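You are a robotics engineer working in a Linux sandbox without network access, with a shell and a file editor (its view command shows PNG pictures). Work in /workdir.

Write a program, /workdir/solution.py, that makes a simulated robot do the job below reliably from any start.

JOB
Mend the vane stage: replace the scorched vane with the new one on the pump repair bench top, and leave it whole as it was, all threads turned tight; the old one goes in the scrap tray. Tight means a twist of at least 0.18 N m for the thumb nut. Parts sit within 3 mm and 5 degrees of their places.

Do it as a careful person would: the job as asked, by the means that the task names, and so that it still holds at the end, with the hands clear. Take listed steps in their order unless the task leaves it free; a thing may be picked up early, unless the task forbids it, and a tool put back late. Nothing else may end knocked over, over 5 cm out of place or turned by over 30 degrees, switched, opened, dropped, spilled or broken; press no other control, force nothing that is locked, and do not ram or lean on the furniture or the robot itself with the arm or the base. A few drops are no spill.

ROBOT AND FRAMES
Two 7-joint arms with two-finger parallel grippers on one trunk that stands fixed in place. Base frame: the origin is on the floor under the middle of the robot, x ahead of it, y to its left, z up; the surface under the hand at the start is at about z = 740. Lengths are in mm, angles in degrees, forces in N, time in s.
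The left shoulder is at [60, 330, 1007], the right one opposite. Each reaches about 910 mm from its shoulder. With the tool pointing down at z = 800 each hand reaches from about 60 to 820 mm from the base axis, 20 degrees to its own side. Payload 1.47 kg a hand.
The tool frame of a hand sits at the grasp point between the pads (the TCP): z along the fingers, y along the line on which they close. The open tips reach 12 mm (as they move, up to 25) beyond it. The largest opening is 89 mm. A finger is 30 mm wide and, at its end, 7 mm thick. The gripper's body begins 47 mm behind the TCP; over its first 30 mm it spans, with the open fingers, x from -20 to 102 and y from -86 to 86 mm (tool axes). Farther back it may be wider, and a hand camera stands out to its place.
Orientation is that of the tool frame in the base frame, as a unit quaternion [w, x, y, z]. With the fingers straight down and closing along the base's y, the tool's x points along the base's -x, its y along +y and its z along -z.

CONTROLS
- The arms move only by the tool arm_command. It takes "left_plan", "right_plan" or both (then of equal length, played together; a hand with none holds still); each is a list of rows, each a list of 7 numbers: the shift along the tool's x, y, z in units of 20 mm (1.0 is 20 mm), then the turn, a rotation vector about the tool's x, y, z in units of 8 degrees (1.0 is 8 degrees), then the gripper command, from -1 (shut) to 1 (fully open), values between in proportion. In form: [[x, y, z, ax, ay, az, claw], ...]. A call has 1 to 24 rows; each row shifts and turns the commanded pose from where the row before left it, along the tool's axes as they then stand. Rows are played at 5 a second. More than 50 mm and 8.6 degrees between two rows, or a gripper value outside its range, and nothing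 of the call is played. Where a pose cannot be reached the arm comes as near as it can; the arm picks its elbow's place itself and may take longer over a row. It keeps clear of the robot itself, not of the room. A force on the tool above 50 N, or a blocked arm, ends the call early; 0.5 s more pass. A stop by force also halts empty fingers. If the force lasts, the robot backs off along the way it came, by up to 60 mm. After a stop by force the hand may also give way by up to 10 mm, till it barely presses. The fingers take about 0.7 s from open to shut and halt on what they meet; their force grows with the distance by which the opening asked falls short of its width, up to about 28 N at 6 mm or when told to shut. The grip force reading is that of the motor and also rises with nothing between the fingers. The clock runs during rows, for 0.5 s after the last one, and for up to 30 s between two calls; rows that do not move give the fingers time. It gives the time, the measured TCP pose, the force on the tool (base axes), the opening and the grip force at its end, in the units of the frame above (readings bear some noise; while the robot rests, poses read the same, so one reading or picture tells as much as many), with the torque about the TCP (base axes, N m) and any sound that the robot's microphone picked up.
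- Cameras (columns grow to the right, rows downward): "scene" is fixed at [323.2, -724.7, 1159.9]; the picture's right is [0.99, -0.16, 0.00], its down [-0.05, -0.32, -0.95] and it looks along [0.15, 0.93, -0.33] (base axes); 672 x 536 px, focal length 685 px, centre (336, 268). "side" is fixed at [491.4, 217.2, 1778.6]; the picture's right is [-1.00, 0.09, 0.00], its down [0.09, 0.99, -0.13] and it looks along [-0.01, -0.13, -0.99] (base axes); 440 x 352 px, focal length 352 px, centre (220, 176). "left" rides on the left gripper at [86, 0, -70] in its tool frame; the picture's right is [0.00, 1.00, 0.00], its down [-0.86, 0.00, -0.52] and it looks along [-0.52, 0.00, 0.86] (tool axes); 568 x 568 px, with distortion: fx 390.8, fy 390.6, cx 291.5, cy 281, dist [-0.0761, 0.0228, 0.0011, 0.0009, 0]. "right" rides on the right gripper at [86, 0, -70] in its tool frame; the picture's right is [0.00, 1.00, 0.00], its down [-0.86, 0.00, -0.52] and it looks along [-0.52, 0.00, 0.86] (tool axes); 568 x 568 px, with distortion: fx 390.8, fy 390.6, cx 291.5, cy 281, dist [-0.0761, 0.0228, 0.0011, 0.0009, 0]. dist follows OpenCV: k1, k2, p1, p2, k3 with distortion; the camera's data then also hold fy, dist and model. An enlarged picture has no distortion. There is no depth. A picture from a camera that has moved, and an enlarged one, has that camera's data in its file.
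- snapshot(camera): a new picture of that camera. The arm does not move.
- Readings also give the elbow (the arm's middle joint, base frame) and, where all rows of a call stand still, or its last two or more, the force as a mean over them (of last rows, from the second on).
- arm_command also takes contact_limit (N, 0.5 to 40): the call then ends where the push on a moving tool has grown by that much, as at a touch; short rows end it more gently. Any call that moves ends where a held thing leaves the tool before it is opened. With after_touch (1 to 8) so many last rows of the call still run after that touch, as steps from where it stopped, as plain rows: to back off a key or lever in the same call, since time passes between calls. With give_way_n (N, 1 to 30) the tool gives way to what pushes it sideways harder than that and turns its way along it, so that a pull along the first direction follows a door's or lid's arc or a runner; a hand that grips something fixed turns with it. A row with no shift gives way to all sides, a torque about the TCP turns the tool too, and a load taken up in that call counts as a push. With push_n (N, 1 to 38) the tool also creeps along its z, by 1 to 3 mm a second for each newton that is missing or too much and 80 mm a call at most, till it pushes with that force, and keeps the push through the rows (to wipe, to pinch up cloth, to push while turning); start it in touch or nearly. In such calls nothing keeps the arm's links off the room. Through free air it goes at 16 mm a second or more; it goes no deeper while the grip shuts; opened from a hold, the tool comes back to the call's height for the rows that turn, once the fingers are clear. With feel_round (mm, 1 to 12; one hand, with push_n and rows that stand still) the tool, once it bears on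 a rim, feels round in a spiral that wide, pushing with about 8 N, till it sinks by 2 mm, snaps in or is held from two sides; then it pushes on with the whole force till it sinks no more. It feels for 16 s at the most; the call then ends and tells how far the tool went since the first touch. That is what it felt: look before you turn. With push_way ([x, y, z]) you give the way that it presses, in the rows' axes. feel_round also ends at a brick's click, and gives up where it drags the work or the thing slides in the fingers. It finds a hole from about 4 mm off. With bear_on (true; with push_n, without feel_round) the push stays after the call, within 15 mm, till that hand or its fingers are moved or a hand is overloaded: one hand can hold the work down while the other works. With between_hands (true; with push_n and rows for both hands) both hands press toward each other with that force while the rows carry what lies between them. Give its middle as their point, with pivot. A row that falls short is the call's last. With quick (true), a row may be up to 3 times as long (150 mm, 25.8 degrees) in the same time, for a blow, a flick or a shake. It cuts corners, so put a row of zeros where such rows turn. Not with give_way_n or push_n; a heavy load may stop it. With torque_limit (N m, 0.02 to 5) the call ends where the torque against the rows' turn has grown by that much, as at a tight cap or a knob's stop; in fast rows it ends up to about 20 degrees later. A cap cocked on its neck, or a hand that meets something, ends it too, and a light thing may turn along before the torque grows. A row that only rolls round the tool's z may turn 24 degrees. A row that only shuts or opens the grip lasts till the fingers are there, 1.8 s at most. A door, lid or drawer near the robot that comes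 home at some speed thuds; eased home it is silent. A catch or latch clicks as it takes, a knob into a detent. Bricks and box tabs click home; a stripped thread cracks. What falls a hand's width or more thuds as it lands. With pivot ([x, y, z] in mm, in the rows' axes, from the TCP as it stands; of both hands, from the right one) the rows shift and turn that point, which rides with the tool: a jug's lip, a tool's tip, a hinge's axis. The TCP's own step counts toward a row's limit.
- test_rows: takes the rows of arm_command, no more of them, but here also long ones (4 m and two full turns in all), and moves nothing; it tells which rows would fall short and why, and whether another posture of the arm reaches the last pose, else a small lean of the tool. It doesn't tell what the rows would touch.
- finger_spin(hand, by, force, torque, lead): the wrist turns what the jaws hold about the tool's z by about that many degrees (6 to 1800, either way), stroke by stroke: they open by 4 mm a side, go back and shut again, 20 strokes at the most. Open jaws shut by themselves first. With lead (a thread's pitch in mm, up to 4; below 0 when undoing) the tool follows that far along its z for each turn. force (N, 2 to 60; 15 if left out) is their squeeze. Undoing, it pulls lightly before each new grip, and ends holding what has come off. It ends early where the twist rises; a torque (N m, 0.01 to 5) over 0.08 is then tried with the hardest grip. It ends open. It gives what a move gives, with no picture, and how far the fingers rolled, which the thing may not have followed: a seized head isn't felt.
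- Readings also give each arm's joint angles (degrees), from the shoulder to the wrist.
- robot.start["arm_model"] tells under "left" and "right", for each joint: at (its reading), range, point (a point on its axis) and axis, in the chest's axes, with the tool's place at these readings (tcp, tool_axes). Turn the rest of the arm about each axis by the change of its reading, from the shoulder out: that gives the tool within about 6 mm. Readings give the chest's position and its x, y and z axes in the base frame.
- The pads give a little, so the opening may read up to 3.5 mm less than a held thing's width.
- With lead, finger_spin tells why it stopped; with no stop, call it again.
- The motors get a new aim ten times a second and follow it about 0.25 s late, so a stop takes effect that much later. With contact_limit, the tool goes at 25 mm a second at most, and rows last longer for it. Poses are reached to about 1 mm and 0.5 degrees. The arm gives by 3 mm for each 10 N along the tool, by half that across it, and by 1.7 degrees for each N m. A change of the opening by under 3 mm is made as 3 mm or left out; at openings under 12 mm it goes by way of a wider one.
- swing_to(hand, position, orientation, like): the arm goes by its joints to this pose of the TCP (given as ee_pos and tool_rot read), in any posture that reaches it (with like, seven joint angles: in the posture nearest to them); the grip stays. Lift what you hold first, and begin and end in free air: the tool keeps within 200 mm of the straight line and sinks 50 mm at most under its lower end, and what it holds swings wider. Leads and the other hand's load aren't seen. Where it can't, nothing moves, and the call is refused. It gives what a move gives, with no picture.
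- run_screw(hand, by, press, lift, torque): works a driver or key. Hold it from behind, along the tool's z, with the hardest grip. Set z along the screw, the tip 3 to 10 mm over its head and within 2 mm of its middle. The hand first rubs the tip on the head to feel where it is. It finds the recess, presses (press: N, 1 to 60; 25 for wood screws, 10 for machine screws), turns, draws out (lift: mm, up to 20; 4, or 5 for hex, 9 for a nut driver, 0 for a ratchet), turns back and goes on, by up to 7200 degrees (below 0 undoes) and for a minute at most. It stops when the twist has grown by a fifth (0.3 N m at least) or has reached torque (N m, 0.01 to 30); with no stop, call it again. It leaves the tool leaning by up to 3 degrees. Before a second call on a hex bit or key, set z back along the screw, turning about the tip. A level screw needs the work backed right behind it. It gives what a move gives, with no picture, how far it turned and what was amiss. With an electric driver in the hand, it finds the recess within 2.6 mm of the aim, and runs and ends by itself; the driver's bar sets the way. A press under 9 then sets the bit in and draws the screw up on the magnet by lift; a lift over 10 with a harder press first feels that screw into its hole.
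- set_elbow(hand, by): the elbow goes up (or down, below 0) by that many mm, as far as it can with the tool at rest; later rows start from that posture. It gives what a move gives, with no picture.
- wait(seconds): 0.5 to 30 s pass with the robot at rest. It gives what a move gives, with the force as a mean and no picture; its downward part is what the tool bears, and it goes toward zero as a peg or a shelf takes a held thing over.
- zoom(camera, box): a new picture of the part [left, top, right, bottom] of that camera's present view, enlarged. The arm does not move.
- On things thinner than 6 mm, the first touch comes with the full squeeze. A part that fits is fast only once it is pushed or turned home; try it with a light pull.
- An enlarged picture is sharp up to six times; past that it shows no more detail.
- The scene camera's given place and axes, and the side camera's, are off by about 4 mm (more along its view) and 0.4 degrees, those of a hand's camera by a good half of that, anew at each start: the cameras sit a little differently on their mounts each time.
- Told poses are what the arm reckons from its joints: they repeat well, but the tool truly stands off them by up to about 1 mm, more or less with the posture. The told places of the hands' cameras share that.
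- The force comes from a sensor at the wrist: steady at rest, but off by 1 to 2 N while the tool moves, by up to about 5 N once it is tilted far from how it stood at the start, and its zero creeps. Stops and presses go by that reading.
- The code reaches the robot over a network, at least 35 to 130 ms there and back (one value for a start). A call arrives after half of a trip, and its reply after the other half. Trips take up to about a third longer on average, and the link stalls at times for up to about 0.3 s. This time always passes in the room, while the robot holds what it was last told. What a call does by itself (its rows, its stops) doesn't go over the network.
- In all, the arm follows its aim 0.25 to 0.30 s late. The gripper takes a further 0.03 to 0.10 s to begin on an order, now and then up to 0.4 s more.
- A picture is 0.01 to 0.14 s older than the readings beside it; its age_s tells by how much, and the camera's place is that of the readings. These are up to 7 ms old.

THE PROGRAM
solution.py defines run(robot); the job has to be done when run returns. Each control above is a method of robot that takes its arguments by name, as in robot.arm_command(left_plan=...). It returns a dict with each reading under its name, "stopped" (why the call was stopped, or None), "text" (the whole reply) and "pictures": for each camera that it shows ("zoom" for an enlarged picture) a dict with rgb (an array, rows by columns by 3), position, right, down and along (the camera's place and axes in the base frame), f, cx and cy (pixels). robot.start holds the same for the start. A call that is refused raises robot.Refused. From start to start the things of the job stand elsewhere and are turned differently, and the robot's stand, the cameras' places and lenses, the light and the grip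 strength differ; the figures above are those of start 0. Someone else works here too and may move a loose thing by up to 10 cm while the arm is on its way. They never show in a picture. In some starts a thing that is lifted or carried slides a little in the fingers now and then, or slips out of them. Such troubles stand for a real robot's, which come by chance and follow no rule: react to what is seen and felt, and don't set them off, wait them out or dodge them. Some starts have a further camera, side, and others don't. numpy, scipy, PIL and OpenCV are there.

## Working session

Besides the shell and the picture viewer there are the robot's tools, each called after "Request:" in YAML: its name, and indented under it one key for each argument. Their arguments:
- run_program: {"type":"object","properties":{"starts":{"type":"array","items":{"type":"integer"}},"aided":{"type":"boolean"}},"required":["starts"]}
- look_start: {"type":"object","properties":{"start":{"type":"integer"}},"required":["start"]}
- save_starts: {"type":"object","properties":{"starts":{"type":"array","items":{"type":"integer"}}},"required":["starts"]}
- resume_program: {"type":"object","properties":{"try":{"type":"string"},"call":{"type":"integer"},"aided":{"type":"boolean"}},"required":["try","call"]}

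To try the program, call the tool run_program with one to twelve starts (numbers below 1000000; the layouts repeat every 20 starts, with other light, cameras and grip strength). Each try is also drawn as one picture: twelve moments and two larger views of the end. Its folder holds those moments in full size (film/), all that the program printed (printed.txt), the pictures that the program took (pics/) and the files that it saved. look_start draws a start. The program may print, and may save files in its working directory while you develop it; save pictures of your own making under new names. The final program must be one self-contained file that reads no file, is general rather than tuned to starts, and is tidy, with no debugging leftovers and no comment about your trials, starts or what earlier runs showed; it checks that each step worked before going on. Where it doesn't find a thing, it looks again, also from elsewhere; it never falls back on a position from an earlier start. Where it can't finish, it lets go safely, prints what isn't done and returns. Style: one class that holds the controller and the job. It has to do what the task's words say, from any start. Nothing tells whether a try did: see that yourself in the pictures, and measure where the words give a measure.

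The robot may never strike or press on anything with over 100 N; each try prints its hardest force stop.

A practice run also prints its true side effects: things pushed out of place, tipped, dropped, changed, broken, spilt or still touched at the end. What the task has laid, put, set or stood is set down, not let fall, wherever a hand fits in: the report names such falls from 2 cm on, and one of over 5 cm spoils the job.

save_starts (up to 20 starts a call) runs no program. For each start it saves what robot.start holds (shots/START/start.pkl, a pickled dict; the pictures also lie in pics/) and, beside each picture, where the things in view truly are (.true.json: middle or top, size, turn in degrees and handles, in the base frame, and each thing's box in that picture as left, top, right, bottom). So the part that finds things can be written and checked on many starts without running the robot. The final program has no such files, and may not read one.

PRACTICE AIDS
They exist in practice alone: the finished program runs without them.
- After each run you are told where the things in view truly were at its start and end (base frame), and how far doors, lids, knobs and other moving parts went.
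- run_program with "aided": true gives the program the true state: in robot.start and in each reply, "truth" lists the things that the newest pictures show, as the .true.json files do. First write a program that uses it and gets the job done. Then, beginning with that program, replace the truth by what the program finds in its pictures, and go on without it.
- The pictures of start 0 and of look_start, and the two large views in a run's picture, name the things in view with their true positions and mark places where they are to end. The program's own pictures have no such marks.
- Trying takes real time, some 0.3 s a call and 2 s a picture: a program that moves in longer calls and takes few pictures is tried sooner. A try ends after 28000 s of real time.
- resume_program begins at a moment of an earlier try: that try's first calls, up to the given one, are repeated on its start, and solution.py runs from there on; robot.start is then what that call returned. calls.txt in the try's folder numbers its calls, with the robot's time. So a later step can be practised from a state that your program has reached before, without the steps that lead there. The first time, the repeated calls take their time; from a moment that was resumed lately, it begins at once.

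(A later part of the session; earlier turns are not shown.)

```bash
cd /workdir; wc -l dev/*.py; sed -n 1,420p dev/p2_job.py
```

```text
    74 dev/base.py
    56 dev/core.py
    30 dev/dims.py
    13 dev/e1.py
    11 dev/e2.py
    69 dev/e3.py
     8 dev/e4.py
    34 dev/e5.py
     7 dev/ed.py
  1526 dev/final.py
    11 dev/lv.py
    16 dev/mos.py
   355 dev/p1_vision.py
  1171 dev/p2_job.py
   107 dev/p3_log.py
     5 dev/t1.py
     6 dev/t2.py
    25 dev/t3.py
    20 dev/t4.py
    26 dev/t5.py
    26 dev/t_cal.py
    12 dev/t_start.py
    25 dev/tv.py
    29 dev/vis.py
  3662 total

# A block is an upright box with round corners: half length, half width, bottom, top, corner radius.
STAGE_BLOCKS = [(85, 60, 0, 6, 0), (38, 38, 0, 46, 38), (68, 45, 40, 46, 22), (30, 24, 46, 75, 20)]
STUD_BLOCK = (5, 5, 46, 95, 5)
TRAY_BLOCK = (66, 51, 0, 26, 8)
HOLDER_BLOCKS = [(46, 20, 0, 5, 0), (14, 8, 0, 14, 0)]
LEAFLET = 97        # the leaflet stands at least this far behind the stage,
LEAFLET_STEPS = [(0, 40), (15, 100), (35, 160), (55, 270)]      # and leans back


def outside(block, points):
    """How far points lie outside a block: sideways, and above or below it."""
    half_length, half_width, bottom, top, radius = block
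    flat = abs(points[..., :2]) - (half_length - radius, half_width - radius)
    side = np.linalg.norm(np.maximum(flat, 0), axis=-1) + np.minimum(flat.max(axis=-1), 0) - radius
    return side, np.maximum(bottom - points[..., 2], points[..., 2] - top)


def gripper(opening):
    """Points on the outside of the fingers, the gripper, its camera and the wrist, in the tool's frame."""
    half, tip = opening / 2, finger_length(opening)
    return np.vstack([box_corners((-15, -7, 0, 7, 15), (-half - 7, -half, half, half + 7), (tip,)),
                      box_corners((-15, 0, 15), (-half - 10, -half, half, half + 10), (tip - 14, tip - 28)),
                      box_corners((-15, 15), (-half - 22, half + 22), (tip - 45,)),
                      box_corners((-20, 20), np.linspace(-half - 42, half + 42, 7), (-47,)),
                      box_corners((50, 76, 102), (-22, 0, 22), (-47,)),
                      box_corners((-40, 0, 40), (-55, 0, 55), (-90, -150))])


def sloped(pitch, roll=0.0):
    """The way down in the frame of a tool whose camera side is raised by a pitch."""
    pitch, roll = np.radians([pitch, roll])
    return np.array([-np.sin(pitch) * np.cos(roll), np.sin(roll), np.cos(pitch) * np.cos(roll)])


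def hanging(down, yaw):
    """The tool at the origin with this way down, and with its camera side turned to a yaw."""
    tool = DOWN @ nudge(np.r_[0, 0, 0, Rotation.align_vectors([(0, 0, 1)], [down])[0].as_rotvec(degrees=True)])
    return frame(yaw=yaw - yaw_of(tool)) @ tool


def corner_hold(x, z, yaw, pitch):
    """The pose of a pitched tool that has the lowest corner of its shut pads at this place."""
    return frame(x, 0, z, yaw) @ DOWN @ nudge([0, 0, 0, 0, pitch, 0]) @ frame(15, 0, -finger_length(6))


# Upright fingers jam between the rotor and the stud, so a vane is held with a corner of the pads.
VANE_HOLDS = (corner_hold(-7.5, 22.4, 0, 33), corner_hold(-3.7, 22.2, 180, 45))
SHOULDER = {"left": (60, 330), "right": (60, -330)}
REACH = 680.0       # from a shoulder, with the tool pointing down
BENCH = 740.0       # rough height of the bench top; a touch on the stage gives the exact one
LOOSE = 30.0        # height of the loose things, which may be anywhere on the bench
STUD_TOP = 95.0
PITCH = 1.0
THREAD = 6.0        # how far a nut rises till it is free
STROKE = 238.0      # one turn of the wrist on a nut
TIGHT = 0.30        # twist aimed for, in N m
TILTS = (-30, 60)   # how far the camera side of the tool can be lowered and raised over the bench
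TRIES = 12
LEVEL = (3, 3, 0, 0, 0, 4)


@dataclass
class Grip:
    """Two opposite faces of a part."""
    pose: np.ndarray    # in the middle between them, with y across
    width: float
    half: tuple         # of a face, along x and z

    @property
    def opening(self):
        return min(self.width + 10, 89)


@dataclass(eq=False)
class Part:
    name: str
    colour: str
    edges: np.ndarray   # those seen from above while it stands upright
    rims: np.ndarray    # all of them
    face: np.ndarray    # points that show its colour from above
    blocks: list
    grips: list         # the first is for the upright part
    hold: np.ndarray    # pose of the TCP on the upright part
    opening: float      # of the fingers that come for it
    period: int         # the turn after which it is the same again
    totter: float       # the lean from which it falls back on its foot
    seat: np.ndarray    # its place in the stage's frame
    either_way_up: bool = True
    pose: np.ndarray = None     # where it was last seen or left

    @property
    def size(self):
        return max(block[0] for block in self.blocks)

    @property
    def middle(self):
        return np.array([0, 0, self.blocks[0][3] / 2])


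def nut(side):
    face = np.vstack([arc(0, 0, 14, 8), arc(0, 0, 9, 12.5), arc(0, 0, 4, 12.5)])[:, :3]
    grips = [Grip(frame(z=7, yaw=yaw), 25.4, (3, 7)) for yaw in range(0, 180, 15)]
    return Part("thumb nut", "yellow", NUT_EDGES, NUT_RIMS, face, [(13, 13, 0, 14, 13)],
                grips + [Grip(nudge([0, 0, 7, 90, 0, 0]), 14, (8, 8))],
                frame(z=27.5) @ DOWN, 36, 15, 35, frame(side * STUD, 0, 83))


def cover():
    grips = [Grip(frame(z=17, yaw=yaw), 25, (3, 7)) for yaw in range(0, 180, 30)]
    grips += [Grip(frame(z=3.5, yaw=yaw), 77.5, (3, 3.5)) for yaw in (-36, -18, 0, 18, 36)]
    return Part("end cover", "white", COVER_EDGES, COVER_RIMS, arc(0, 0, 7, 30)[:, :3],
                [(39, 39, 0, 7, 39), (61, 11, 0, 7, 11), (13, 13, 7, 24, 13)], grips,
                frame(z=35) @ DOWN, 44, 180, 70, frame(z=76), either_way_up=False)


def ring():
    grips = [Grip(frame(z=15, yaw=yaw), 78, (3, 15)) for yaw in (0, -18, 18, -36, 36)]
    return Part("stator ring", "red", RING_EDGES, RING_RIMS, arc(0, 0, 30, 35.5)[:, :3],
                [(39, 39, 0, 30, 39), (61, 11, 0, 30, 11)], grips,
                frame(z=26) @ DOWN, 89, 180, 40, frame(z=46))


def vane(name, colour):
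    grips = [Grip(frame(z=14.5), 6, (9, 14.5)), Grip(frame(z=14.5, yaw=90), 18, (3, 14.5)),
             Grip(nudge([0, 0, 14.5, 90, 0, 0]), 29, (9, 3))]
    return Part(name, colour, VANE_EDGES, VANE_RIMS, box_corners((-6, -3, 0, 3, 6), (-1, 1), (29,)),
                [(9, 3, 0, 29, 0)], grips, VANE_HOLDS[0], 20, 180, 6, frame(-21.4, 0, 46))


class Unfinished(Exception):
    """The job cannot go on."""


class Lost(Exception):
    """The part that was carried has left the fingers."""


class VaneJob:
    """Controls both arms and mends the vane stage."""

    def __init__(self, robot):
        self.robot = robot
        self.state = robot.start
        self.aim = {hand: self.tool(hand) for hand in SHOULDER}
        self.claw = {hand: 1.0 for hand in SHOULDER}
        self.mount = {hand: np.eye(4) for hand in SHOULDER}
        self.pad_offset = dict.fromkeys(SHOULDER, 0.0)      # of the middle between the pads, along the tool's y
        self.stages = {hand: frame(520, 0, BENCH, 90) for hand in SHOULDER}     # as each hand reckons it
        self.hand = "right"     # the hand at work
        self.held = None        # the part in that hand,
        self.grasp = None       # its pose in the tool's frame
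        self.width = None       # and its width between the pads
        self.tray = None
        self.holder = None
        self.astray = None      # the part that was last searched for
        self.failed_holds = []
        self.first_tools = dict(self.aim)
        self.first_views = {hand: View(robot.start["pictures"][hand], np.eye(4), self.tool(hand), 89)
                            for hand in SHOULDER}
        self.nuts, self.cover, self.ring = [nut(-1), nut(1)], cover(), ring()
        self.old, self.new = vane("scorched vane", "dark"), vane("new vane", "orange")

    # Readings

    def reading(self, name):
        return self.state[f"{self.hand}_{name}"]

    def tool(self, hand=None):
        hand = hand or self.hand
        pose = frame(*self.state[hand + "_ee_pos"])
        pose[:3, :3] = Rotation.from_quat(np.roll(self.state[hand + "_tool_rot"], -1)).as_matrix()
        return pose

    @property
    def stage(self):
        return self.stages[self.hand]

    @property
    def bench(self):
        return self.stage[2, 3]

    def bearing(self, pose):
        """The direction of a pose from the shoulder: a tool with this yaw has its wrist in mid range."""
        x, y = pose[:2, 3] - SHOULDER[self.hand]
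        return float(np.degrees(np.arctan2(y, x)))

    def wind(self, pose):
        """How far the wrist is turned from mid range with the tool in this pose."""
        lean = 20 if self.hand == "right" else -20
        return wrap(yaw_of(pose) - self.bearing(pose) - lean) + lean

    def strain(self, tool):
        """How awkward a pose of the tool is for the arm."""
        outward = (tool[:2, 3] - SHOULDER[self.hand]) / np.linalg.norm(tool[:2, 3] - SHOULDER[self.hand])
        slant = tool[:2, 2] @ outward
        reach = np.linalg.norm(apply(tool, (0, 0, -240))[:2] - SHOULDER[self.hand])
        wind = abs(self.wind(tool))
        return (0.02 * wind + 0.5 * max(wind - 125, 0) + 0.3 * max(reach - REACH, 300 - reach, 0)
                + 60 * max(abs(slant) - 0.5, 0))

    def look(self, at=None, radius=0):
        """A picture from the hand's camera at rest, enlarged to a radius around a point if one is given."""
        self.state = self.robot.wait(seconds=0.5)
        if at is None:
            picture = self.robot.snapshot(camera=self.hand)["pictures"][self.hand]
        else:
            whole, tool = self.first_views[self.hand], self.first_tools[self.hand]
            at = apply(tool @ np.linalg.inv(self.tool()), at)
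            size = len(whole.rgb)
            half = min(radius * whole.focal[0] / np.linalg.norm(at - whole.pose[:3, 3]), size / 2)
            middle = np.clip(whole.project(at), half, size - half)
            box = [int(value) for value in np.r_[middle - half, middle + half]]
            picture = self.robot.zoom(camera=self.hand, box=box)["pictures"]["zoom"]
        return View(picture, self.mount[self.hand], self.tool(), self.reading("grip_width"))

    # What stands where

    def blocks(self, but=None):
        """The known things but for one part, as poses with their blocks."""
        blocks = [(self.stage, block) for block in STAGE_BLOCKS]
        blocks += [(self.stage @ frame(side * STUD), STUD_BLOCK) for side in (-1, 1)]
        blocks += [(self.tray, TRAY_BLOCK)] + [(self.holder, block) for block in HOLDER_BLOCKS]
        parts = [part for part in (*self.nuts, self.cover, self.ring, self.new, self.old) if part.pose is not None]
        blocks += [(part.pose, block) for part in parts if part is not but for block in part.blocks]
        foot = max([self.stage[0, 3] + LEAFLET] + [apply(part.pose, part.middle)[0] + 40 for part in parts
                                                   if part is self.astray])
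        blocks += [(frame(foot + back + 200, 0, self.bench), (200, 700, 0, top, 0)) for back, top in LEAFLET_STEPS]
        return [(pose, block) for pose, block in blocks if pose is not None]

    def room(self, points, but=None):
        """The distance from each point to the nearest of the known things; below 0 within one."""
        room = np.full(points.shape[:-1], np.inf)
        for pose, block in self.blocks(but):
            side, over = outside(block, apply(np.linalg.inv(pose), points))
            room = np.minimum(room, np.hypot(side.clip(0), over.clip(0)) + np.maximum(side, over).clip(None, 0))
        return room

    def floor(self, points, margin, but=None):
        """The height of the highest thing within a margin of each point, as seen from above."""
        floor = np.full(points.shape[:-1], self.bench)
        for pose, block in self.blocks(but):
            side, _ = outside(block, apply(np.linalg.inv(frame(*pose[:3, 3], yaw_of(pose))), points))
            floor = np.where(side < margin, np.maximum(floor, pose[2, 3] + block[3]), floor)
        return floor

    def load(self):
        """Points on the held part, in the tool's frame."""
        return apply(self.grasp, self.held.rims[::3, :3]) if self.held else np.zeros((0, 3))

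    # Motion

    def play(self, rows, **limits):
        """Play rows of shift and turn. Tells whether they ran to their end."""
        for first in range(0, len(rows), 24):
            plan = [[float(value) for value in row] for row in rows[first:first + 24]]
            self.state = self.robot.arm_command(**{self.hand + "_plan": plan}, **limits)
            if self.state["stopped"]:
                self.aim[self.hand] = self.tool()
            if self.held and self.reading("grip_width") < self.width - 4.5:
                self.held.pose, self.held = self.tool() @ self.grasp, None
                raise Lost
            if self.state["stopped"]:
                return False
        return True

    def way_to(self, target, pace=30):
        """Poses along a straight line, turning the way which keeps the wrist in its range."""
        start = self.aim[self.hand]
        swing = self.wind(target) + self.bearing(target) - self.wind(start) - self.bearing(start)
        rest = step_of(between(frame(yaw=swing) @ start, target))[3:]
        shift = target[:3, 3] - start[:3, 3]
        turn = abs(swing) + np.linalg.norm(rest)
        count = int(np.ceil(max(np.linalg.norm(shift) / pace, turn / 8.2, 1)))
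        poses = []
        for share in np.linspace(0, 1, count + 1):
            pose = frame(yaw=swing * share) @ start @ nudge(np.r_[0, 0, 0, rest * share])
            pose[:3, 3] = start[:3, 3] + shift * share
            poses.append(pose)
        return poses

    def rows_to(self, target):
        poses = self.way_to(target, 40)
        self.aim[self.hand] = target
        return [self.row(step_of(between(a, b))) for a, b in zip(poses, poses[1:])]

    def rows_round(self, angle, rise=0.0):
        """Rows that only roll the tool, anticlockwise as seen from above."""
        count = int(np.ceil(abs(angle) / 23.9))
        step = np.array([0, 0, -rise, 0, 0, -angle])
        self.aim[self.hand] = self.aim[self.hand] @ nudge(step)
        return [self.row(step / count) for _ in range(count)]

    def rows_grip(self, opening):
        self.claw[self.hand] = float(np.clip(2 * opening / 89 - 1, -1, 1))
        return [self.row(np.zeros(6))]

    def rows_true(self):
        """A row that makes up for most of what the tool stands off its aim."""
        aim = self.aim[self.hand]
        return [self.row(np.r_[0.7 * (aim[:3, 3] - self.tool()[:3, 3]) @ aim[:3, :3], 0, 0, 0])]

    def row(self, step):
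        return np.r_[step[:3] / 20, step[3:] / 8, self.claw[self.hand]]

    def grip(self, opening):
        self.play(self.rows_grip(opening))

    def move(self, target, **limits):
        return self.play(self.rows_to(target), **limits)

    def rise(self, by):
        return self.move(frame(z=by) @ self.aim[self.hand])

    def miss(self):
        """How far the tool stands off its aim. The arm moves in steps of about a millimetre."""
        off = self.tool()[:3, 3] - self.aim[self.hand][:3, 3]
        return float(np.linalg.norm(off * (1, 1, 0.5)))

    def settle(self, target):
        """Go to a pose close by, and correct what the arm leaves over."""
        self.move(target)
        for _ in range(3):
            if self.miss() < 0.65 or np.linalg.norm(self.reading("ft_force")) > 6:
                break
            self.play(self.rows_true())

    def travel(self, target):
        """Go over what is in the way to a pose, or to the lowest free one above it. Tells whether the arm got there.

        A part is carried no higher than the way asks for.
        """
        start, way = self.aim[self.hand], np.array(self.way_to(target))
        points = apply(way, np.vstack([gripper(self.reading("grip_width")), self.load()]))
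        floor = np.maximum(self.floor(points, 14, self.held), self.bench + LOOSE) + 7
        free = way[:, 2, 3] + (floor - points[..., 2]).max(axis=1)
        wish = np.full(len(way), min(start[2, 3], target[2, 3])) if self.held else way[:, 2, 3]
        heights = np.max([wish, free, np.r_[free[1:], free[-1]], np.r_[free[0], free[:-1]]], axis=0)
        heights[0] = max(heights[0], start[2, 3])
        end = at_height(target, max(target[2, 3], free[-1]))
        rows = [row for pose in [*map(at_height, way, heights), end] for row in self.rows_to(pose)]
        arrived = self.play([row for row in rows if abs(row[:6]).max() > 1e-4])
        off = step_of(between(self.tool(), end))
        if not arrived or np.linalg.norm(off[:3]) > 4 or np.linalg.norm(off[3:]) > 3:
            self.aim[self.hand] = self.tool()
            return False
        return True

    def feel_to(self, target, force=5):
        """Go to a pose or to a touch. Tells how far short of the pose the tool has stayed."""
        way = target[:3, 3] - self.tool()[:3, 3]
        way /= np.linalg.norm(way)
        for _ in range(3):
            before = self.tool()[:3, 3]
            if self.move(target, contact_limit=force) or (self.tool()[:3, 3] - before) @ way < 1:
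                break
        return float((target[:3, 3] - self.tool()[:3, 3]) @ way)

    def use(self, hand):
        """Go on with this hand, with the other one out of the way."""
        if hand != self.hand:
            self.rest()
            self.hand = hand

    def rest_pose(self, hand):
        side = np.sign(SHOULDER[hand][1])
        out = np.clip(side * self.stage[1, 3] + 460, 360, 500)
        return frame(350, side * out, self.bench + 330, -side * 90) @ DOWN

    def within_reach(self, pose, hand):
        """Whether a hand gets to a pose well, and clear of the other one at rest."""
        other = "left" if hand == "right" else "right"
        return np.linalg.norm(pose[:2, 3] - SHOULDER[hand]) < REACH and gap(pose, self.rest_pose(other)) > 230

    def use_for(self, pose, hand):
        """Go on with this hand, or with the nearer one if a pose is out of its reach."""
        nearer = min(SHOULDER, key=lambda name: np.linalg.norm(pose[:2, 3] - SHOULDER[name]))
        self.use(hand if self.within_reach(pose, hand) else nearer)

    def rest(self):
        pose = self.rest_pose(self.hand)
        self.travel(frame(z=60) @ self.aim[self.hand])
        if not self.travel(pose):
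            self.travel(at_height(pose, self.aim[self.hand][2, 3]))
            self.travel(pose)

    # Finding things

    def outlooks(self, around):
        """Pictures from more and more places around a pose."""
        for x, y, height, turn in ((0, 0, 250, 90), (0, 0, 250, -90), (-90, 110, 300, 0), (-90, -110, 300, 0),
                                   (-60, 200, 340, -90), (-60, -200, 340, 90)):
            spot = frame(min(around[0, 3] + x, 620), around[1, 3] + y, self.bench + height)
            self.travel(spot @ frame(yaw=self.bearing(spot) + turn) @ DOWN)
            yield self.look()

    def stage_in(self, views, half):
        """The closed stage in these pictures, or None."""
        best, best_score = None, 0.5
        for view in views:
            for guess in search(view, CLOSED_EDGES, self.stage, half, range(0, 180, 15), cell=1.5):
                pose, _, score = fit([view], CLOSED_EDGES, guess, (4, 4, 4, 0, 0, 8), reaches=(8, 5, 3, 2, 1.2))
                nuts = min(view.share("yellow", apply(pose @ part.seat, part.face)) for part in self.nuts)
                wall = view.share("red", apply(pose, np.vstack([arc(0, 0, z, 39)[:, :3] for z in (52, 60, 68)])))
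                score += min(nuts, 0.3) + min(wall, 0.1) * 3 - 0.4
                if score > best_score:
                    best, best_score = pose, score
        return best

    def find_stage(self):
        stage = self.stage_in(self.first_views.values(), 260)
        for view in self.outlooks(self.stage) if stage is None else ():
            stage = self.stage_in([view], 300)
            if stage is not None:
                break
        if stage is None:
            raise Unfinished("the vane stage was not found")
        stage = stage if abs(wrap(yaw_of(stage) - 45)) < 90 else stage @ frame(yaw=180)
        self.stages = dict.fromkeys(SHOULDER, stage)
```

```bash
cd /workdir; cat dev/p1_vision.py; cat dev/mk.sh dev/ed.py dev/p3_log.py
```

```text
"""Replace the scorched vane of the vane stage.

Lengths are in mm and angles in degrees. Poses are 4 x 4 matrices in the base frame. A part's own
frame lies in the middle of its underside, with x along the line of its holes or its long side.
"""
from contextlib import suppress
from dataclasses import dataclass

import cv2
import numpy as np
from scipy.optimize import least_squares
from scipy.spatial.transform import Rotation

DOWN = np.diag([1.0, -1.0, -1.0, 1.0])


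def frame(x=0.0, y=0.0, z=0.0, yaw=0.0):
    """A level pose."""
    return nudge([x, y, z, 0, 0, yaw])


def nudge(step):
    """The pose for a shift and a rotation vector."""
    pose = np.eye(4)
    pose[:3, :3] = Rotation.from_rotvec(step[3:6], degrees=True).as_matrix()
    pose[:3, 3] = step[:3]
    return pose


def step_of(pose):
    """The shift and the rotation vector of a pose."""
    return np.r_[pose[:3, 3], Rotation.from_matrix(pose[:3, :3]).as_rotvec(degrees=True)]


def between(first, second):
    """The second pose as seen from the first."""
    return np.linalg.inv(first) @ second


def apply(pose, points):
    """Points moved by a pose, or by each of many poses."""
    moved_points = np.asarray(points, float) @ np.swapaxes(pose[..., :3, :3], -1, -2)
    return moved_points + (pose[:3, 3] if pose.ndim == 2 else pose[:, None, :3, 3])


def yaw_of(pose):
    return float(np.degrees(np.arctan2(pose[1, 0], pose[0, 0])))


def wrap(angle, period=360):
    return (angle + period / 2) % period - period / 2


def at_height(pose, z):
    return frame(z=z - pose[2, 3]) @ pose


def gap(first, second):
    """The distance between two poses as seen from above."""
    return float(np.linalg.norm(first[:2, 3] - second[:2, 3]))


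def arc(x, y, z, radius, first=0, last=360):
    """Samples of a level edge that is an arc, as rows of point, tangent and the normal of the face it bounds."""
    count = max(16, int(np.radians(abs(last - first)) * radius / 2))
    angle = np.radians(first + (last - first) * (np.arange(count) + 0.5) / count)
    cos, sin, zero, way = np.cos(angle), np.sin(angle), np.zeros(count), np.sign(last - first)
    return np.column_stack([x + radius * cos, y + radius * sin, z + zero, -way * sin, way * cos, zero,
                            zero, zero, 1 + zero])


def line(start, end, face=(0, 0, 1)):
    """Samples of a straight edge, in the same form. An edge runs anticlockwise round its face."""
    way = np.subtract(end, start, dtype=float)
    length = np.linalg.norm(way)
    count = max(5, int(length))
    points = start + np.outer((np.arange(count) + 0.5) / count, way)
    return np.hstack([points, np.tile(np.r_[way / length, face], (count, 1))])


def moved(pose, edges):
    return np.hstack([apply(pose, edges[:, :3]), edges[:, 3:6] @ pose[:3, :3].T, edges[:, 6:] @ pose[:3, :3].T])


def both_faces(edges, height):
    """The edges of a top face together with those of the underside."""
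    return np.vstack([edges, moved(frame(z=height) @ DOWN, edges)])


def both_ends(*edges):
    """Edges together with their copies half a turn on."""
    edges = np.vstack(edges)
    return np.vstack([edges, moved(frame(yaw=180), edges)])


def box_corners(xs, ys, zs):
    return np.array([(x, y, z) for x in xs for y in ys for z in zs], float)


def finger_length(opening):
    """How far the finger tips reach beyond the TCP."""
    return float(np.interp(opening, [0, 14, 26, 40, 60, 78, 89], [24.4, 25.3, 25, 24.1, 20.9, 16, 12.2]))


def colours(rgb):
    """Masks of the colours that the things of the job have."""
    hue, saturation, value = np.moveaxis(cv2.cvtColor(rgb, cv2.COLOR_RGB2HSV_FULL).astype(float), -1, 0)
    hue = wrap(hue * 360 / 256)
    vivid = (saturation > 90) & (value > 45)
    return {"red": (saturation > 90) & (value > 25) & (hue > -25) & (hue < 13),
            "orange": vivid & (hue >= 13) & (hue < 37),
            "yellow": vivid & (hue >= 33) & (hue < 68),
            "white": (saturation < 70) & (value > 120),
            "dark": (value < 125) & ((saturation < 110) | (value < 40))}


def score_marks(rgb):
    """How strongly each cell of a map shows the thin bright lines that a scorched vane has, from 0 to 1."""
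    ground = cv2.morphologyEx(rgb, cv2.MORPH_OPEN, np.ones((3, 3), np.uint8))
    lines = (rgb.astype(np.float32) - ground).min(axis=2) / (ground.max(axis=2) + 25.0)
    dark = cv2.erode(colours(ground)["dark"].astype(np.uint8), np.ones((3, 3), np.uint8))
    return cv2.GaussianBlur(((lines - 0.08) * 16).clip(0, 3) * dark, (0, 0), 2).clip(0, 1)


class View:
    """A picture with its camera's place, and with the pixels that the fingers hide."""

    def __init__(self, picture, mount, tool, opening):
        self.rgb = np.ascontiguousarray(picture["rgb"], np.uint8)
        self.smooth = cv2.GaussianBlur(self.rgb.astype(np.float32), (0, 0), 0.8)
        self.focal = np.array([picture["f"], picture.get("fy", picture["f"])], float)
        self.centre = np.array([picture["cx"], picture["cy"]], float)
        self.dist = picture.get("dist", (0, 0, 0, 0, 0))
        self.pose = np.eye(4)
        self.pose[:3] = np.column_stack([picture[key] for key in ("right", "down", "along", "position")])
        self.pose = self.pose @ mount
        self.clear = np.zeros(self.rgb.shape[:2], np.uint8)
        self.clear[3:-3, 3:-3] = 255
        half, tip = opening / 2, finger_length(opening)
        for side in (-1, 1):
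            for depth, inner, outer, zs in ((16, 0, 11, (tip - 45, tip + 1)), (16, 4, 20, (-47, tip - 32)),
                                            (14, 10, 45, (-55, tip - 52))):
                corners = box_corners((-depth, depth), (side * (half + inner), side * (half + outer)), zs)
                self.hide(apply(tool, corners))

    def hide(self, corners):
        """Take no notice of what lies within these corners, or behind them."""
        if (apply(np.linalg.inv(self.pose), corners)[:, 2] > 1).all():
            cv2.fillConvexPoly(self.clear, cv2.convexHull(self.project(corners).astype(np.int32)), 0)

    def project(self, points, shift=np.eye(4)):
        """The pixels that show these points, for a camera that is shifted on its mount."""
        local = apply(np.linalg.inv(self.pose @ shift), points)
        x, y = np.moveaxis(np.clip(local[..., :2] / np.maximum(local[..., 2:], 1.0), -4, 4), -1, 0)
        k1, k2, p1, p2, k3 = self.dist
        r2 = np.minimum(x * x + y * y, 1.5)
        scale = 1 + r2 * (k1 + r2 * (k2 + r2 * k3))
        bent = np.stack([x * scale + 2 * p1 * x * y + p2 * (r2 + 2 * x * x),
                         y * scale + 2 * p2 * x * y + p1 * (r2 + 2 * y * y)], -1)
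        return self.centre + self.focal * bent

    @staticmethod
    def read(image, pixels):
        pixels = np.asarray(pixels, np.float32)
        return cv2.remap(image, pixels[..., 0], pixels[..., 1], cv2.INTER_LINEAR)

    def plan(self, middle, half, cell):
        """The plane of a pose as a map (rows along its x), and the mask of what is seen of it."""
        ticks = np.arange(-round(half / cell), round(half / cell) + 1) * cell
        x, y = np.meshgrid(ticks, ticks, indexing="ij")
        pixels = self.project(apply(middle, np.stack([x, y, 0 * x], -1)))
        return self.read(self.rgb, pixels), self.read(self.clear, pixels) == 255

    def share(self, colour, points):
        """The share of these points that shows a colour."""
        pixels = self.project(points)[None]
        seen = self.read(self.clear, pixels) == 255
        return float((colours(self.read(self.rgb, pixels))[colour] & seen).sum() / max(seen.sum(), 1))

    def faces(self, edges):
        """Which edge samples have one of their two faces turned to the camera."""
        normals = np.stack([edges[:, 6:], np.cross(edges[:, 3:6], edges[:, 6:])])
        return ((self.pose[:3, 3] - edges[:, :3]) * normals).sum(axis=2).max(axis=0) > 0

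    def snap(self, edges, reach, shift):
        """For each edge sample in view: its point, the picture's edge near it, and the normal per mm."""
        points = edges[:, :3]
        pixels = self.project(points, shift)
        along = self.project(points + edges[:, 3:6], shift) - pixels
        along /= np.linalg.norm(along, axis=1, keepdims=True) + 1e-9
        normal = along[:, ::-1] * (1, -1)
        scale = self.focal[0] / np.linalg.norm(points - self.pose[:3, 3], axis=1)
        count = int(np.ceil(2 * reach * scale.max())) + 3
        ticks = np.arange(-count, count + 1) / 2
        strip = pixels[:, None] + ticks[:, None] * normal[:, None]
        profile = sum(self.read(self.smooth, strip + side * along[:, None]) for side in (-1.5, 0, 1.5)) / 3
        slope = np.linalg.norm(np.gradient(profile, axis=1), axis=2) * 2
        slope[self.read(self.clear, strip) < 255] = 0
        peak = (slope[:, 1:-1] >= slope[:, :-2]) & (slope[:, 1:-1] > slope[:, 2:]) & (slope[:, :-2] * slope[:, 2:] > 0)
        worth = np.sqrt(slope[:, 1:-1]) * peak * np.exp(-(ticks[1:-1] / (reach * scale[:, None] + 1)) ** 2)
        best, rows = worth.argmax(axis=1) + 1, np.arange(len(points))
        low, top, high = (slope[rows, best + side] for side in (-1, 0, 1))
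        offset = ticks[best] + np.clip((high - low) / (2 * top - low - high + 1e-6), -1, 1) / 4
        seen = (self.read(self.clear, pixels[None])[0] == 255) & self.faces(edges)
        found = seen & (worth.max(axis=1) > 0) & (top > 4)
        return seen, found, (pixels + offset[:, None] * normal)[found], (normal / scale[:, None])[found]


def fit(views, edges, pose, spread, mount_spread=(0,) * 6, reaches=(3, 2, 1.2, 0.7)):
    """Fit a model's edges to pictures.

    The spreads tell how far the pose and the camera's mount may be off in each of their six ways.
    Gives the pose, the mount's correction, and the share of the edges in view that were met.
    """
    sigma = np.r_[spread, mount_spread].astype(float)
    free = sigma > 0

    def unpack(values):
        step = np.zeros(12)
        step[free] = values * sigma[free]
        return pose @ nudge(step[:6]), nudge(step[6:])

    def misses(values):
        placed, shift = unpack(values)
        return np.concatenate([((view.project(apply(placed, edges[found, :3]), shift) - pixels) * normal).sum(axis=1)
                               for view, (_, found, pixels, normal) in zip(views, matches)])

    def residuals(values):
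        miss = misses(values) * 4 / reach
        return np.r_[np.sign(miss) * np.sqrt(np.log1p(miss ** 2)), values]

    values = np.zeros(free.sum())
    for reach in reaches:
        placed, shift = unpack(values)
        matches = [view.snap(moved(placed, edges), reach, shift) for view in views]
        values = least_squares(residuals, values, max_nfev=12).x
    in_view = max(sum(match[0].sum() for match in matches), 0.4 * len(edges) * len(views))
    return (*unpack(values), float((abs(misses(values)) < 0.4).sum() / in_view))


def edge_field(image):
    """The direction of the edge at each pixel, as the cosine and sine of twice its normal's angle from a column."""
    gx, gy = np.gradient(cv2.GaussianBlur(image.astype(np.float32), (0, 0), 0.7), axis=(0, 1))
    field = np.dstack([(gx * gx - gy * gy).sum(-1), 2 * (gx * gy).sum(-1)])
    return field / ((gx * gx + gy * gy).sum(-1, keepdims=True) + 150)


def search(view, edges, middle, half, yaws, cell=1.0, count=6):
    """The likeliest level poses of a model around a pose, by the directions of the picture's edges."""
    height = np.median(edges[:, 2])
    edges = edges[abs(edges[:, 2] - height) < 2]
    size = int(np.hypot(edges[:, 0], edges[:, 1]).max() / cell) + 2
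    image, seen = view.plan(middle @ frame(z=height), half + size * cell, cell)
    field = edge_field(image)
    field[cv2.erode(seen.astype(np.uint8), np.ones((5, 5), np.uint8)) == 0] = 0
    scores = []
    for yaw in yaws:
        turned = moved(frame(yaw=yaw), edges)
        cells = np.round(turned[:, :2] / cell).astype(int) + size
        tx, ty = turned[:, 3], turned[:, 4]
        kernel = np.zeros((2 * size + 1, 2 * size + 1, 2), np.float32)
        np.add.at(kernel, (cells[:, 0], cells[:, 1]), np.column_stack([ty * ty - tx * tx, -2 * tx * ty]))
        scores.append(cv2.matchTemplate(field, cv2.GaussianBlur(kernel, (0, 0), 0.6), cv2.TM_CCORR))
    best, turn = np.max(scores, axis=0), np.argmax(scores, axis=0)
    poses = []
    for _ in range(count):
        i, j = np.unravel_index(best.argmax(), best.shape)
        x, y = (np.array([i, j]) - (len(best) - 1) / 2) * cell
        poses.append(middle @ frame(x, y, 0, yaws[turn[i, j]]))
        cv2.circle(best, (int(j), int(i)), int(8 / cell), -1e6, -1)
    return poses


class Outline:
    """Rates many poses of a model at once, by the edges and the colour in an enlarged picture."""

    def __init__(self, view, colour, point, cell):
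        self.view = view
        self.scale = np.linalg.norm(point - view.pose[:3, 3]) / view.focal[0] / cell
        image = cv2.resize(view.rgb, None, fx=self.scale, fy=self.scale, interpolation=cv2.INTER_AREA)
        clear = cv2.resize(view.clear, image.shape[1::-1], interpolation=cv2.INTER_AREA) == 255
        off_colour = cv2.distanceTransform((clear & ~colours(image)[colour]).astype(np.uint8), cv2.DIST_L2, 3)
        field = edge_field(image) * (clear * (3 - off_colour).clip(0.2, 1))[..., None]
        self.layers = np.dstack([field, (off_colour - 1).clip(0, 10) / 10 + 0.3 * ~clear]).astype(np.float32)

    def rate(self, edges, poses, blur):
        """The higher, the better the model in each of the poses meets the picture's edges and stays in its colour."""
        local = (np.linalg.inv(self.view.pose) @ poses).astype(np.float32)
        edges = edges.astype(np.float32)
        turn = np.swapaxes(local[:, :3, :3], 1, 2)
        points, tangents = apply(local, edges[:, :3]), edges[:, 3:6] @ turn
        flat = points[..., :2] / points[..., 2:]
        x, y = np.moveaxis(tangents[..., :2] - flat * tangents[..., 2:], -1, 0)
        eye = -(local[:, None, :3, 3] @ local[:, :3, :3])[:, 0]
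        shown = np.max([eye @ normal.T - (edges[:, :3] * normal).sum(axis=1)
                        for normal in (edges[:, 6:], np.cross(edges[:, 3:6], edges[:, 6:]))], axis=0) > 0
        pixels = ((self.view.centre + 0.5 + self.view.focal * flat) * self.scale - 0.5).astype(np.float32)
        layers = cv2.remap(cv2.GaussianBlur(self.layers, (0, 0), blur), pixels, None, cv2.INTER_LINEAR,
                           borderValue=(0, 0, 0.4))
        along = (layers[..., 0] * (x * x - y * y) - layers[..., 1] * 2 * x * y) / (x * x + y * y + 1e-6)
        return (along * shown).sum(axis=1) / shown.sum(axis=1) * np.hypot(1, blur / 1.5) - layers[..., 2].mean(axis=1)


def search_anyhow(views, edges, colour, point, count=6):
    """The likeliest poses of a model that lies anyhow near a point: random ones that are bettered step by step."""
    rng = np.random.default_rng(0)
    middle = (edges[:, :3].max(axis=0) + edges[:, :3].min(axis=0)) / 2
    edges = moved(frame(*-middle), edges[::len(edges) // 70 + 1])
    size = np.linalg.norm(edges[:, :3], axis=1).max()
    cell = 0.3 + size / 70
    outlines = [Outline(view, colour, point, cell) for view in views]

    def shaken(poses, shift, turn):
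        poses = poses.copy()
        poses[:, :3, :3] = Rotation.from_rotvec(rng.normal(0, turn, (len(poses), 3))).as_matrix() @ poses[:, :3, :3]
        poses[:, :3, 3] += rng.normal(0, shift, (len(poses), 3))
        return poses

    def rate(poses, blur):
        return sum(outline.rate(edges, poses, blur) for outline in outlines)

    level = [frame(*point, yaw) @ nudge(np.r_[0, 0, 0, tip]) for yaw in range(0, 360, 6)
             for tip in ((0, 0, 0), (180, 0, 0), (90, 0, 0), (0, 90, 0))]
    poses = np.tile(level, (50, 1, 1))
    poses = np.vstack([shaken(poses, size / 5 + 3, 0), shaken(poses, size / 5 + 3, 0.5)])
    for keep, blur in ((400, 4), (200, 3), (100, 2), (40, 1.2), (20, 0.7)):
        merits = rate(poses, blur)
        order = np.argsort(-merits)[:keep]
        poses, merits = poses[order], merits[order]
        for _ in range(5):
            step = blur * cell * rng.uniform(0.3, 1)
            options = shaken(np.repeat(poses, 4, axis=0), step, 1.5 * step / size).reshape(-1, 4, 4, 4)
            rated = rate(options.reshape(-1, 4, 4), blur).reshape(-1, 4)
            better = rated.max(axis=1) > merits
            poses[better] = options[better, rated.argmax(axis=1)[better]]
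            merits = np.maximum(merits, rated.max(axis=1))
    return [pose @ frame(*-middle) for pose in poses[np.argsort(-merits)[:count]]]


STUD = 50.0
OUTLINE = both_ends(arc(0, 0, 0, 38.85, 16, 164), arc(STUD, 0, 0, 11, -115, 115))
HOLES = both_ends(arc(STUD, 0, 0, 4.6))
NUT_EDGES = np.vstack([arc(0, 0, 14, 13), arc(0, 0, 14, 4.1)])
COVER_EDGES = np.vstack([moved(frame(z=6.9), np.vstack([OUTLINE, HOLES])), arc(0, 0, 24, 11.5)])
RING_EDGES = np.vstack([moved(frame(z=30), np.vstack([OUTLINE, HOLES])), arc(0, 0, 30, 32)])
VANE_EDGES = both_ends(line((8, 3, 28.8), (-8, 3, 28.8)), line((9, -2.4, 28.8), (9, 2.4, 28.8)))
NUT_RIMS = both_faces(arc(0, 0, 14, 13), 14)
COVER_RIMS = np.vstack([both_faces(moved(frame(z=6.9), OUTLINE), 7), arc(0, 0, 24, 11.5)])
RING_RIMS = both_faces(np.vstack([moved(frame(z=30), OUTLINE), arc(0, 0, 30, 32, 360, 0)]), 30)
VANE_RIMS = both_faces(np.vstack([VANE_EDGES, both_ends(line((8.9, 2.9, 1), (8.9, 2.9, 28), (1, 0, 0)))]), 29)
CLOSED_EDGES = np.vstack([both_ends(arc(0, 0, 83, 38.4, 28, 152), moved(frame(STUD, 0, 83), NUT_EDGES)),
                          arc(0, 0, 100, 11.5)])
OPEN_EDGES = np.vstack([arc(6.3, 0, 75, 23.5, 12, 168), arc(6.3, 0, 75, 23.5, 192, 348),
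                        line((-15, 3.7, 75), (28, 3.7, 75)), line((-15, -3.7, 75), (28, -3.7, 75)),
                        both_ends(arc(STUD, 0, 95, 2))])
cd /workdir; cat dev/p1_vision.py dev/p2_job.py > dev/final.py
if [ "$1" = final ]; then cp dev/final.py solution.py; else cat dev/final.py dev/p3_log.py $2 > solution.py; fi
python3 -m py_compile solution.py && echo ok
class Ed:
    def __init__(s,p='/workdir/dev/p2_job.py'): s.p=p; s.s=open(p).read()
    def rep(s,a,b,n=1):
        assert s.s.count(a)==n,(a,s.s.count(a)); s.s=s.s.replace(a,b)
    def span(s,a,b,new):
        i=s.s.index(a); j=s.s.index(b,i); s.s=s.s[:i]+new+s.s[j:]
    def save(s): open(s.p,'w').write(s.s)


# ---- development logging (not part of the final program)
import functools, pickle, traceback, time as _time
np.set_printoptions(precision=2, suppress=True, linewidth=200)
_J = [None]; _D = [0]; _N = [0]; _T = [None]; _C = [0]
def _s(v):
    if callable(v): return ''
    if isinstance(v, Part): return v.name
    if isinstance(v, Grip): return 'grip%d' % v.width
    if isinstance(v, View): return 'v%d' % getattr(v, 'n', -1)
    if isinstance(v, np.ndarray) and v.shape == (4, 4):
        t = np.degrees(v[:2, 2])
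        return '<%.1f %.1f %.1f y%.1f%s>' % (*v[:3, 3], yaw_of(v), ' t%.1f,%.1f' % tuple(t) if abs(t).max() > .25 else '')
    if isinstance(v, np.ndarray): return str(v) if v.size < 13 else '[%d]' % len(v)
    if isinstance(v, (list, tuple)): return '(' + ','.join(_s(x) for x in v) + ')' if len(v) < 7 else '[%d]' % len(v)
    if isinstance(v, (float, np.floating)): return '%.2f' % v
    return str(v)
def _p(*a): print('%6.1f' % _J[0].state['time_s'], ' ' * _D[0] + ' '.join(str(x) for x in a))
def _wrap(name, enter):
    f = getattr(VaneJob, name)
    @functools.wraps(f)
    def g(self, *a, **k):
        _J[0] = self
        if enter and _D[0] == 0 and name in 'undo screw_on take_off put_on take_out_vane put_in_vane'.split():
            _dump(self, name)
        if enter: _p('>', name, self.hand, *map(_s, a))
        _D[0] += 1
        try: r = f(self, *a, **k)
        except BaseException as e:
            _D[0] -= 1; _p('!', name, type(e).__name__, e); raise
        _D[0] -= 1
        if not enter or r is not None: _p(name, *(map(_s, a) if not enter else ()), '=', _s(r), *(['at', _s(self.tool()), 'F', self.reading('ft_force'), 'w', self.reading('grip_width')] if name in ('feel_to', 'close_on') else ()))
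        return r
    setattr(VaneJob, name, g)
for _n in 'undo screw_on tighten take_off put_on take_out_vane put_in_vane scrap park onto_studs into_slot release recover seek pick_up turn_over draw_out'.split():
    if hasattr(VaneJob, _n): _wrap(_n, True)
for _n in 'tray_in part_in pose_in likely_points close_on lift feel_to scrapped seen_at vane_at nut_rise find_slot best_hold run_down'.split():
    if hasattr(VaneJob, _n): _wrap(_n, False)
_travel = VaneJob.travel
def _travel2(self, t):
    r = _travel(self, t)
    if not r: _p('TRAVEL SHORT', _s(t), 'at', _s(self.tool()), 'J', self.reading('joint angles'))
    return r
VaneJob.travel = _travel2
_cg = VaneJob.check_grasp
def _cg2(self):
    global VERB
    VERB = 1; _cg(self); VERB = 0
VaneJob.check_grasp = _cg2
_look = VaneJob.look
def _look2(self, *a, **k):
    v = _look(self, *a, **k); _N[0] += 1; v.n = _N[0]
    d = dict(v.__dict__); d.pop('smooth'); d['rgb'] = cv2.imencode('.png', v.rgb)[1]; d['clear'] = cv2.imencode('.png', v.clear)[1]
    d.update(tool=self.tool(), truth=_T[0], t=self.state['time_s'], hand=self.hand, stage=self.stage, tray=self.tray, holder=self.holder, poses=[p.pose for p in (*self.nuts,self.cover,self.ring,self.old,self.new)], held=self.held and self.held.name, grasp=self.grasp)
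    pickle.dump(d, open('v%03d.pkl' % v.n, 'wb'))
    if _T[0] and self.held:
        for t in _T[0]:
            if 'centre' in t and np.linalg.norm(np.array(t['centre']) - self.tool()[:3, 3]) < 45: _p('TRUE', t['name'], np.array(t['centre']) - self.tool()[:3, 3], t['yaw'], t['tilt'], t['foot_top_z'])
    return v
VaneJob.look = _look2
_fit = fit; VERB = 0
def fit(views, edges, pose, spread, *a, **k):
    r = _fit(views, edges, pose, spread, *a, **k)
    if _J[0] and ((a and r[2] > 0.4) or VERB): _p('fit', _s(views), _s(r[0]), 'd', step_of(between(pose, r[0])), 'q%.2f' % r[2], *(['mount', step_of(r[1])] if a else ()))
    return r
class _Robot:
    def __init__(s, r): s._r = r; s.start = r.start; s.Refused = r.Refused
    def __getattr__(s, n):
        f = getattr(s._r, n)
        def g(**k):
            r = f(**k); _C[0] += 1
            if n in ('snapshot', 'zoom'): _T[0] = r.get('truth')
            elif _J[0]:
                h = _J[0].hand
                ex = [l for l in r['text'].split('\n') if l.strip() and not l.startswith(('left', 'right', 'chest', 'time', 'stop'))]
                F = np.linalg.norm(r[h + '_ft_force'])
                if (r['stopped'] and 'contact_limit' not in k) or ex or F > 9 or 'left the tool' in (r['stopped'] or ''): _p('#', (r['stopped'] or '')[:50], ex or '', 'F', r[h + '_ft_force'], 'w', r[h + '_grip_width'], r[h + '_ee_pos'], 'J', r[h + '_joint angles'])
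            return r
        return g
_tw = VaneJob.twist
def _tw2(self):
    v = _tw(self); print('%.2f' % v, end=' '); return v
VaneJob.twist = _tw2
_run = run
def run(robot):
    import builtins, sys
    log = open('log.txt', 'w'); out = sys.stdout; sys.stdout = log; t0 = _time.time()
    try: _run(_Robot(robot))
    except Exception: traceback.print_exc(file=log)
    finally: sys.stdout = out; log.close()
    L = open('log.txt').read().split('\n')
    print('\n'.join(l[:150] for l in L if ' ! ' in l or 'Not done' in l or 'Error' in l)[-700:]); print('end t', _J[0].state['time_s'], 'real %.0f' % (_time.time() - t0))
def _parts(j): return (*j.nuts, j.cover, j.ring, j.old, j.new)
def _dump(j, name):
    d = {k: v for k, v in j.__dict__.items() if k in 'aim claw mount pad_offset stages hand tray holder first_tools'.split()}
    d['_views'] = {h: v.__dict__ for h, v in j.first_views.items()}; d['_poses'] = [p.pose for p in _parts(j)]
    pickle.dump(d, open('s%04d_%s.pkl' % (_C[0], name), 'wb'))
def _resume(robot, path):
    import glob
    path = glob.glob('/workdir/runs/' + path + '*')[0]; d = pickle.load(open(path, 'rb'))
    start = robot.start; robot.start = dict(start, pictures={h: dict(rgb=v['rgb'], f=1, cx=0, cy=0, right=(1,0,0), down=(0,1,0), along=(0,0,1), position=(0,0,0)) for h, v in d['_views'].items()})
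    job = VaneJob(robot); _J[0] = job; _C[0] = int(path.split('/')[-1][1:5])
    for h, v in d.pop('_views').items(): job.first_views[h].__dict__.update(v)
    for p, q in zip(_parts(job), d.pop('_poses')): p.pose = q
    job.__dict__.update(d)
    return job
```

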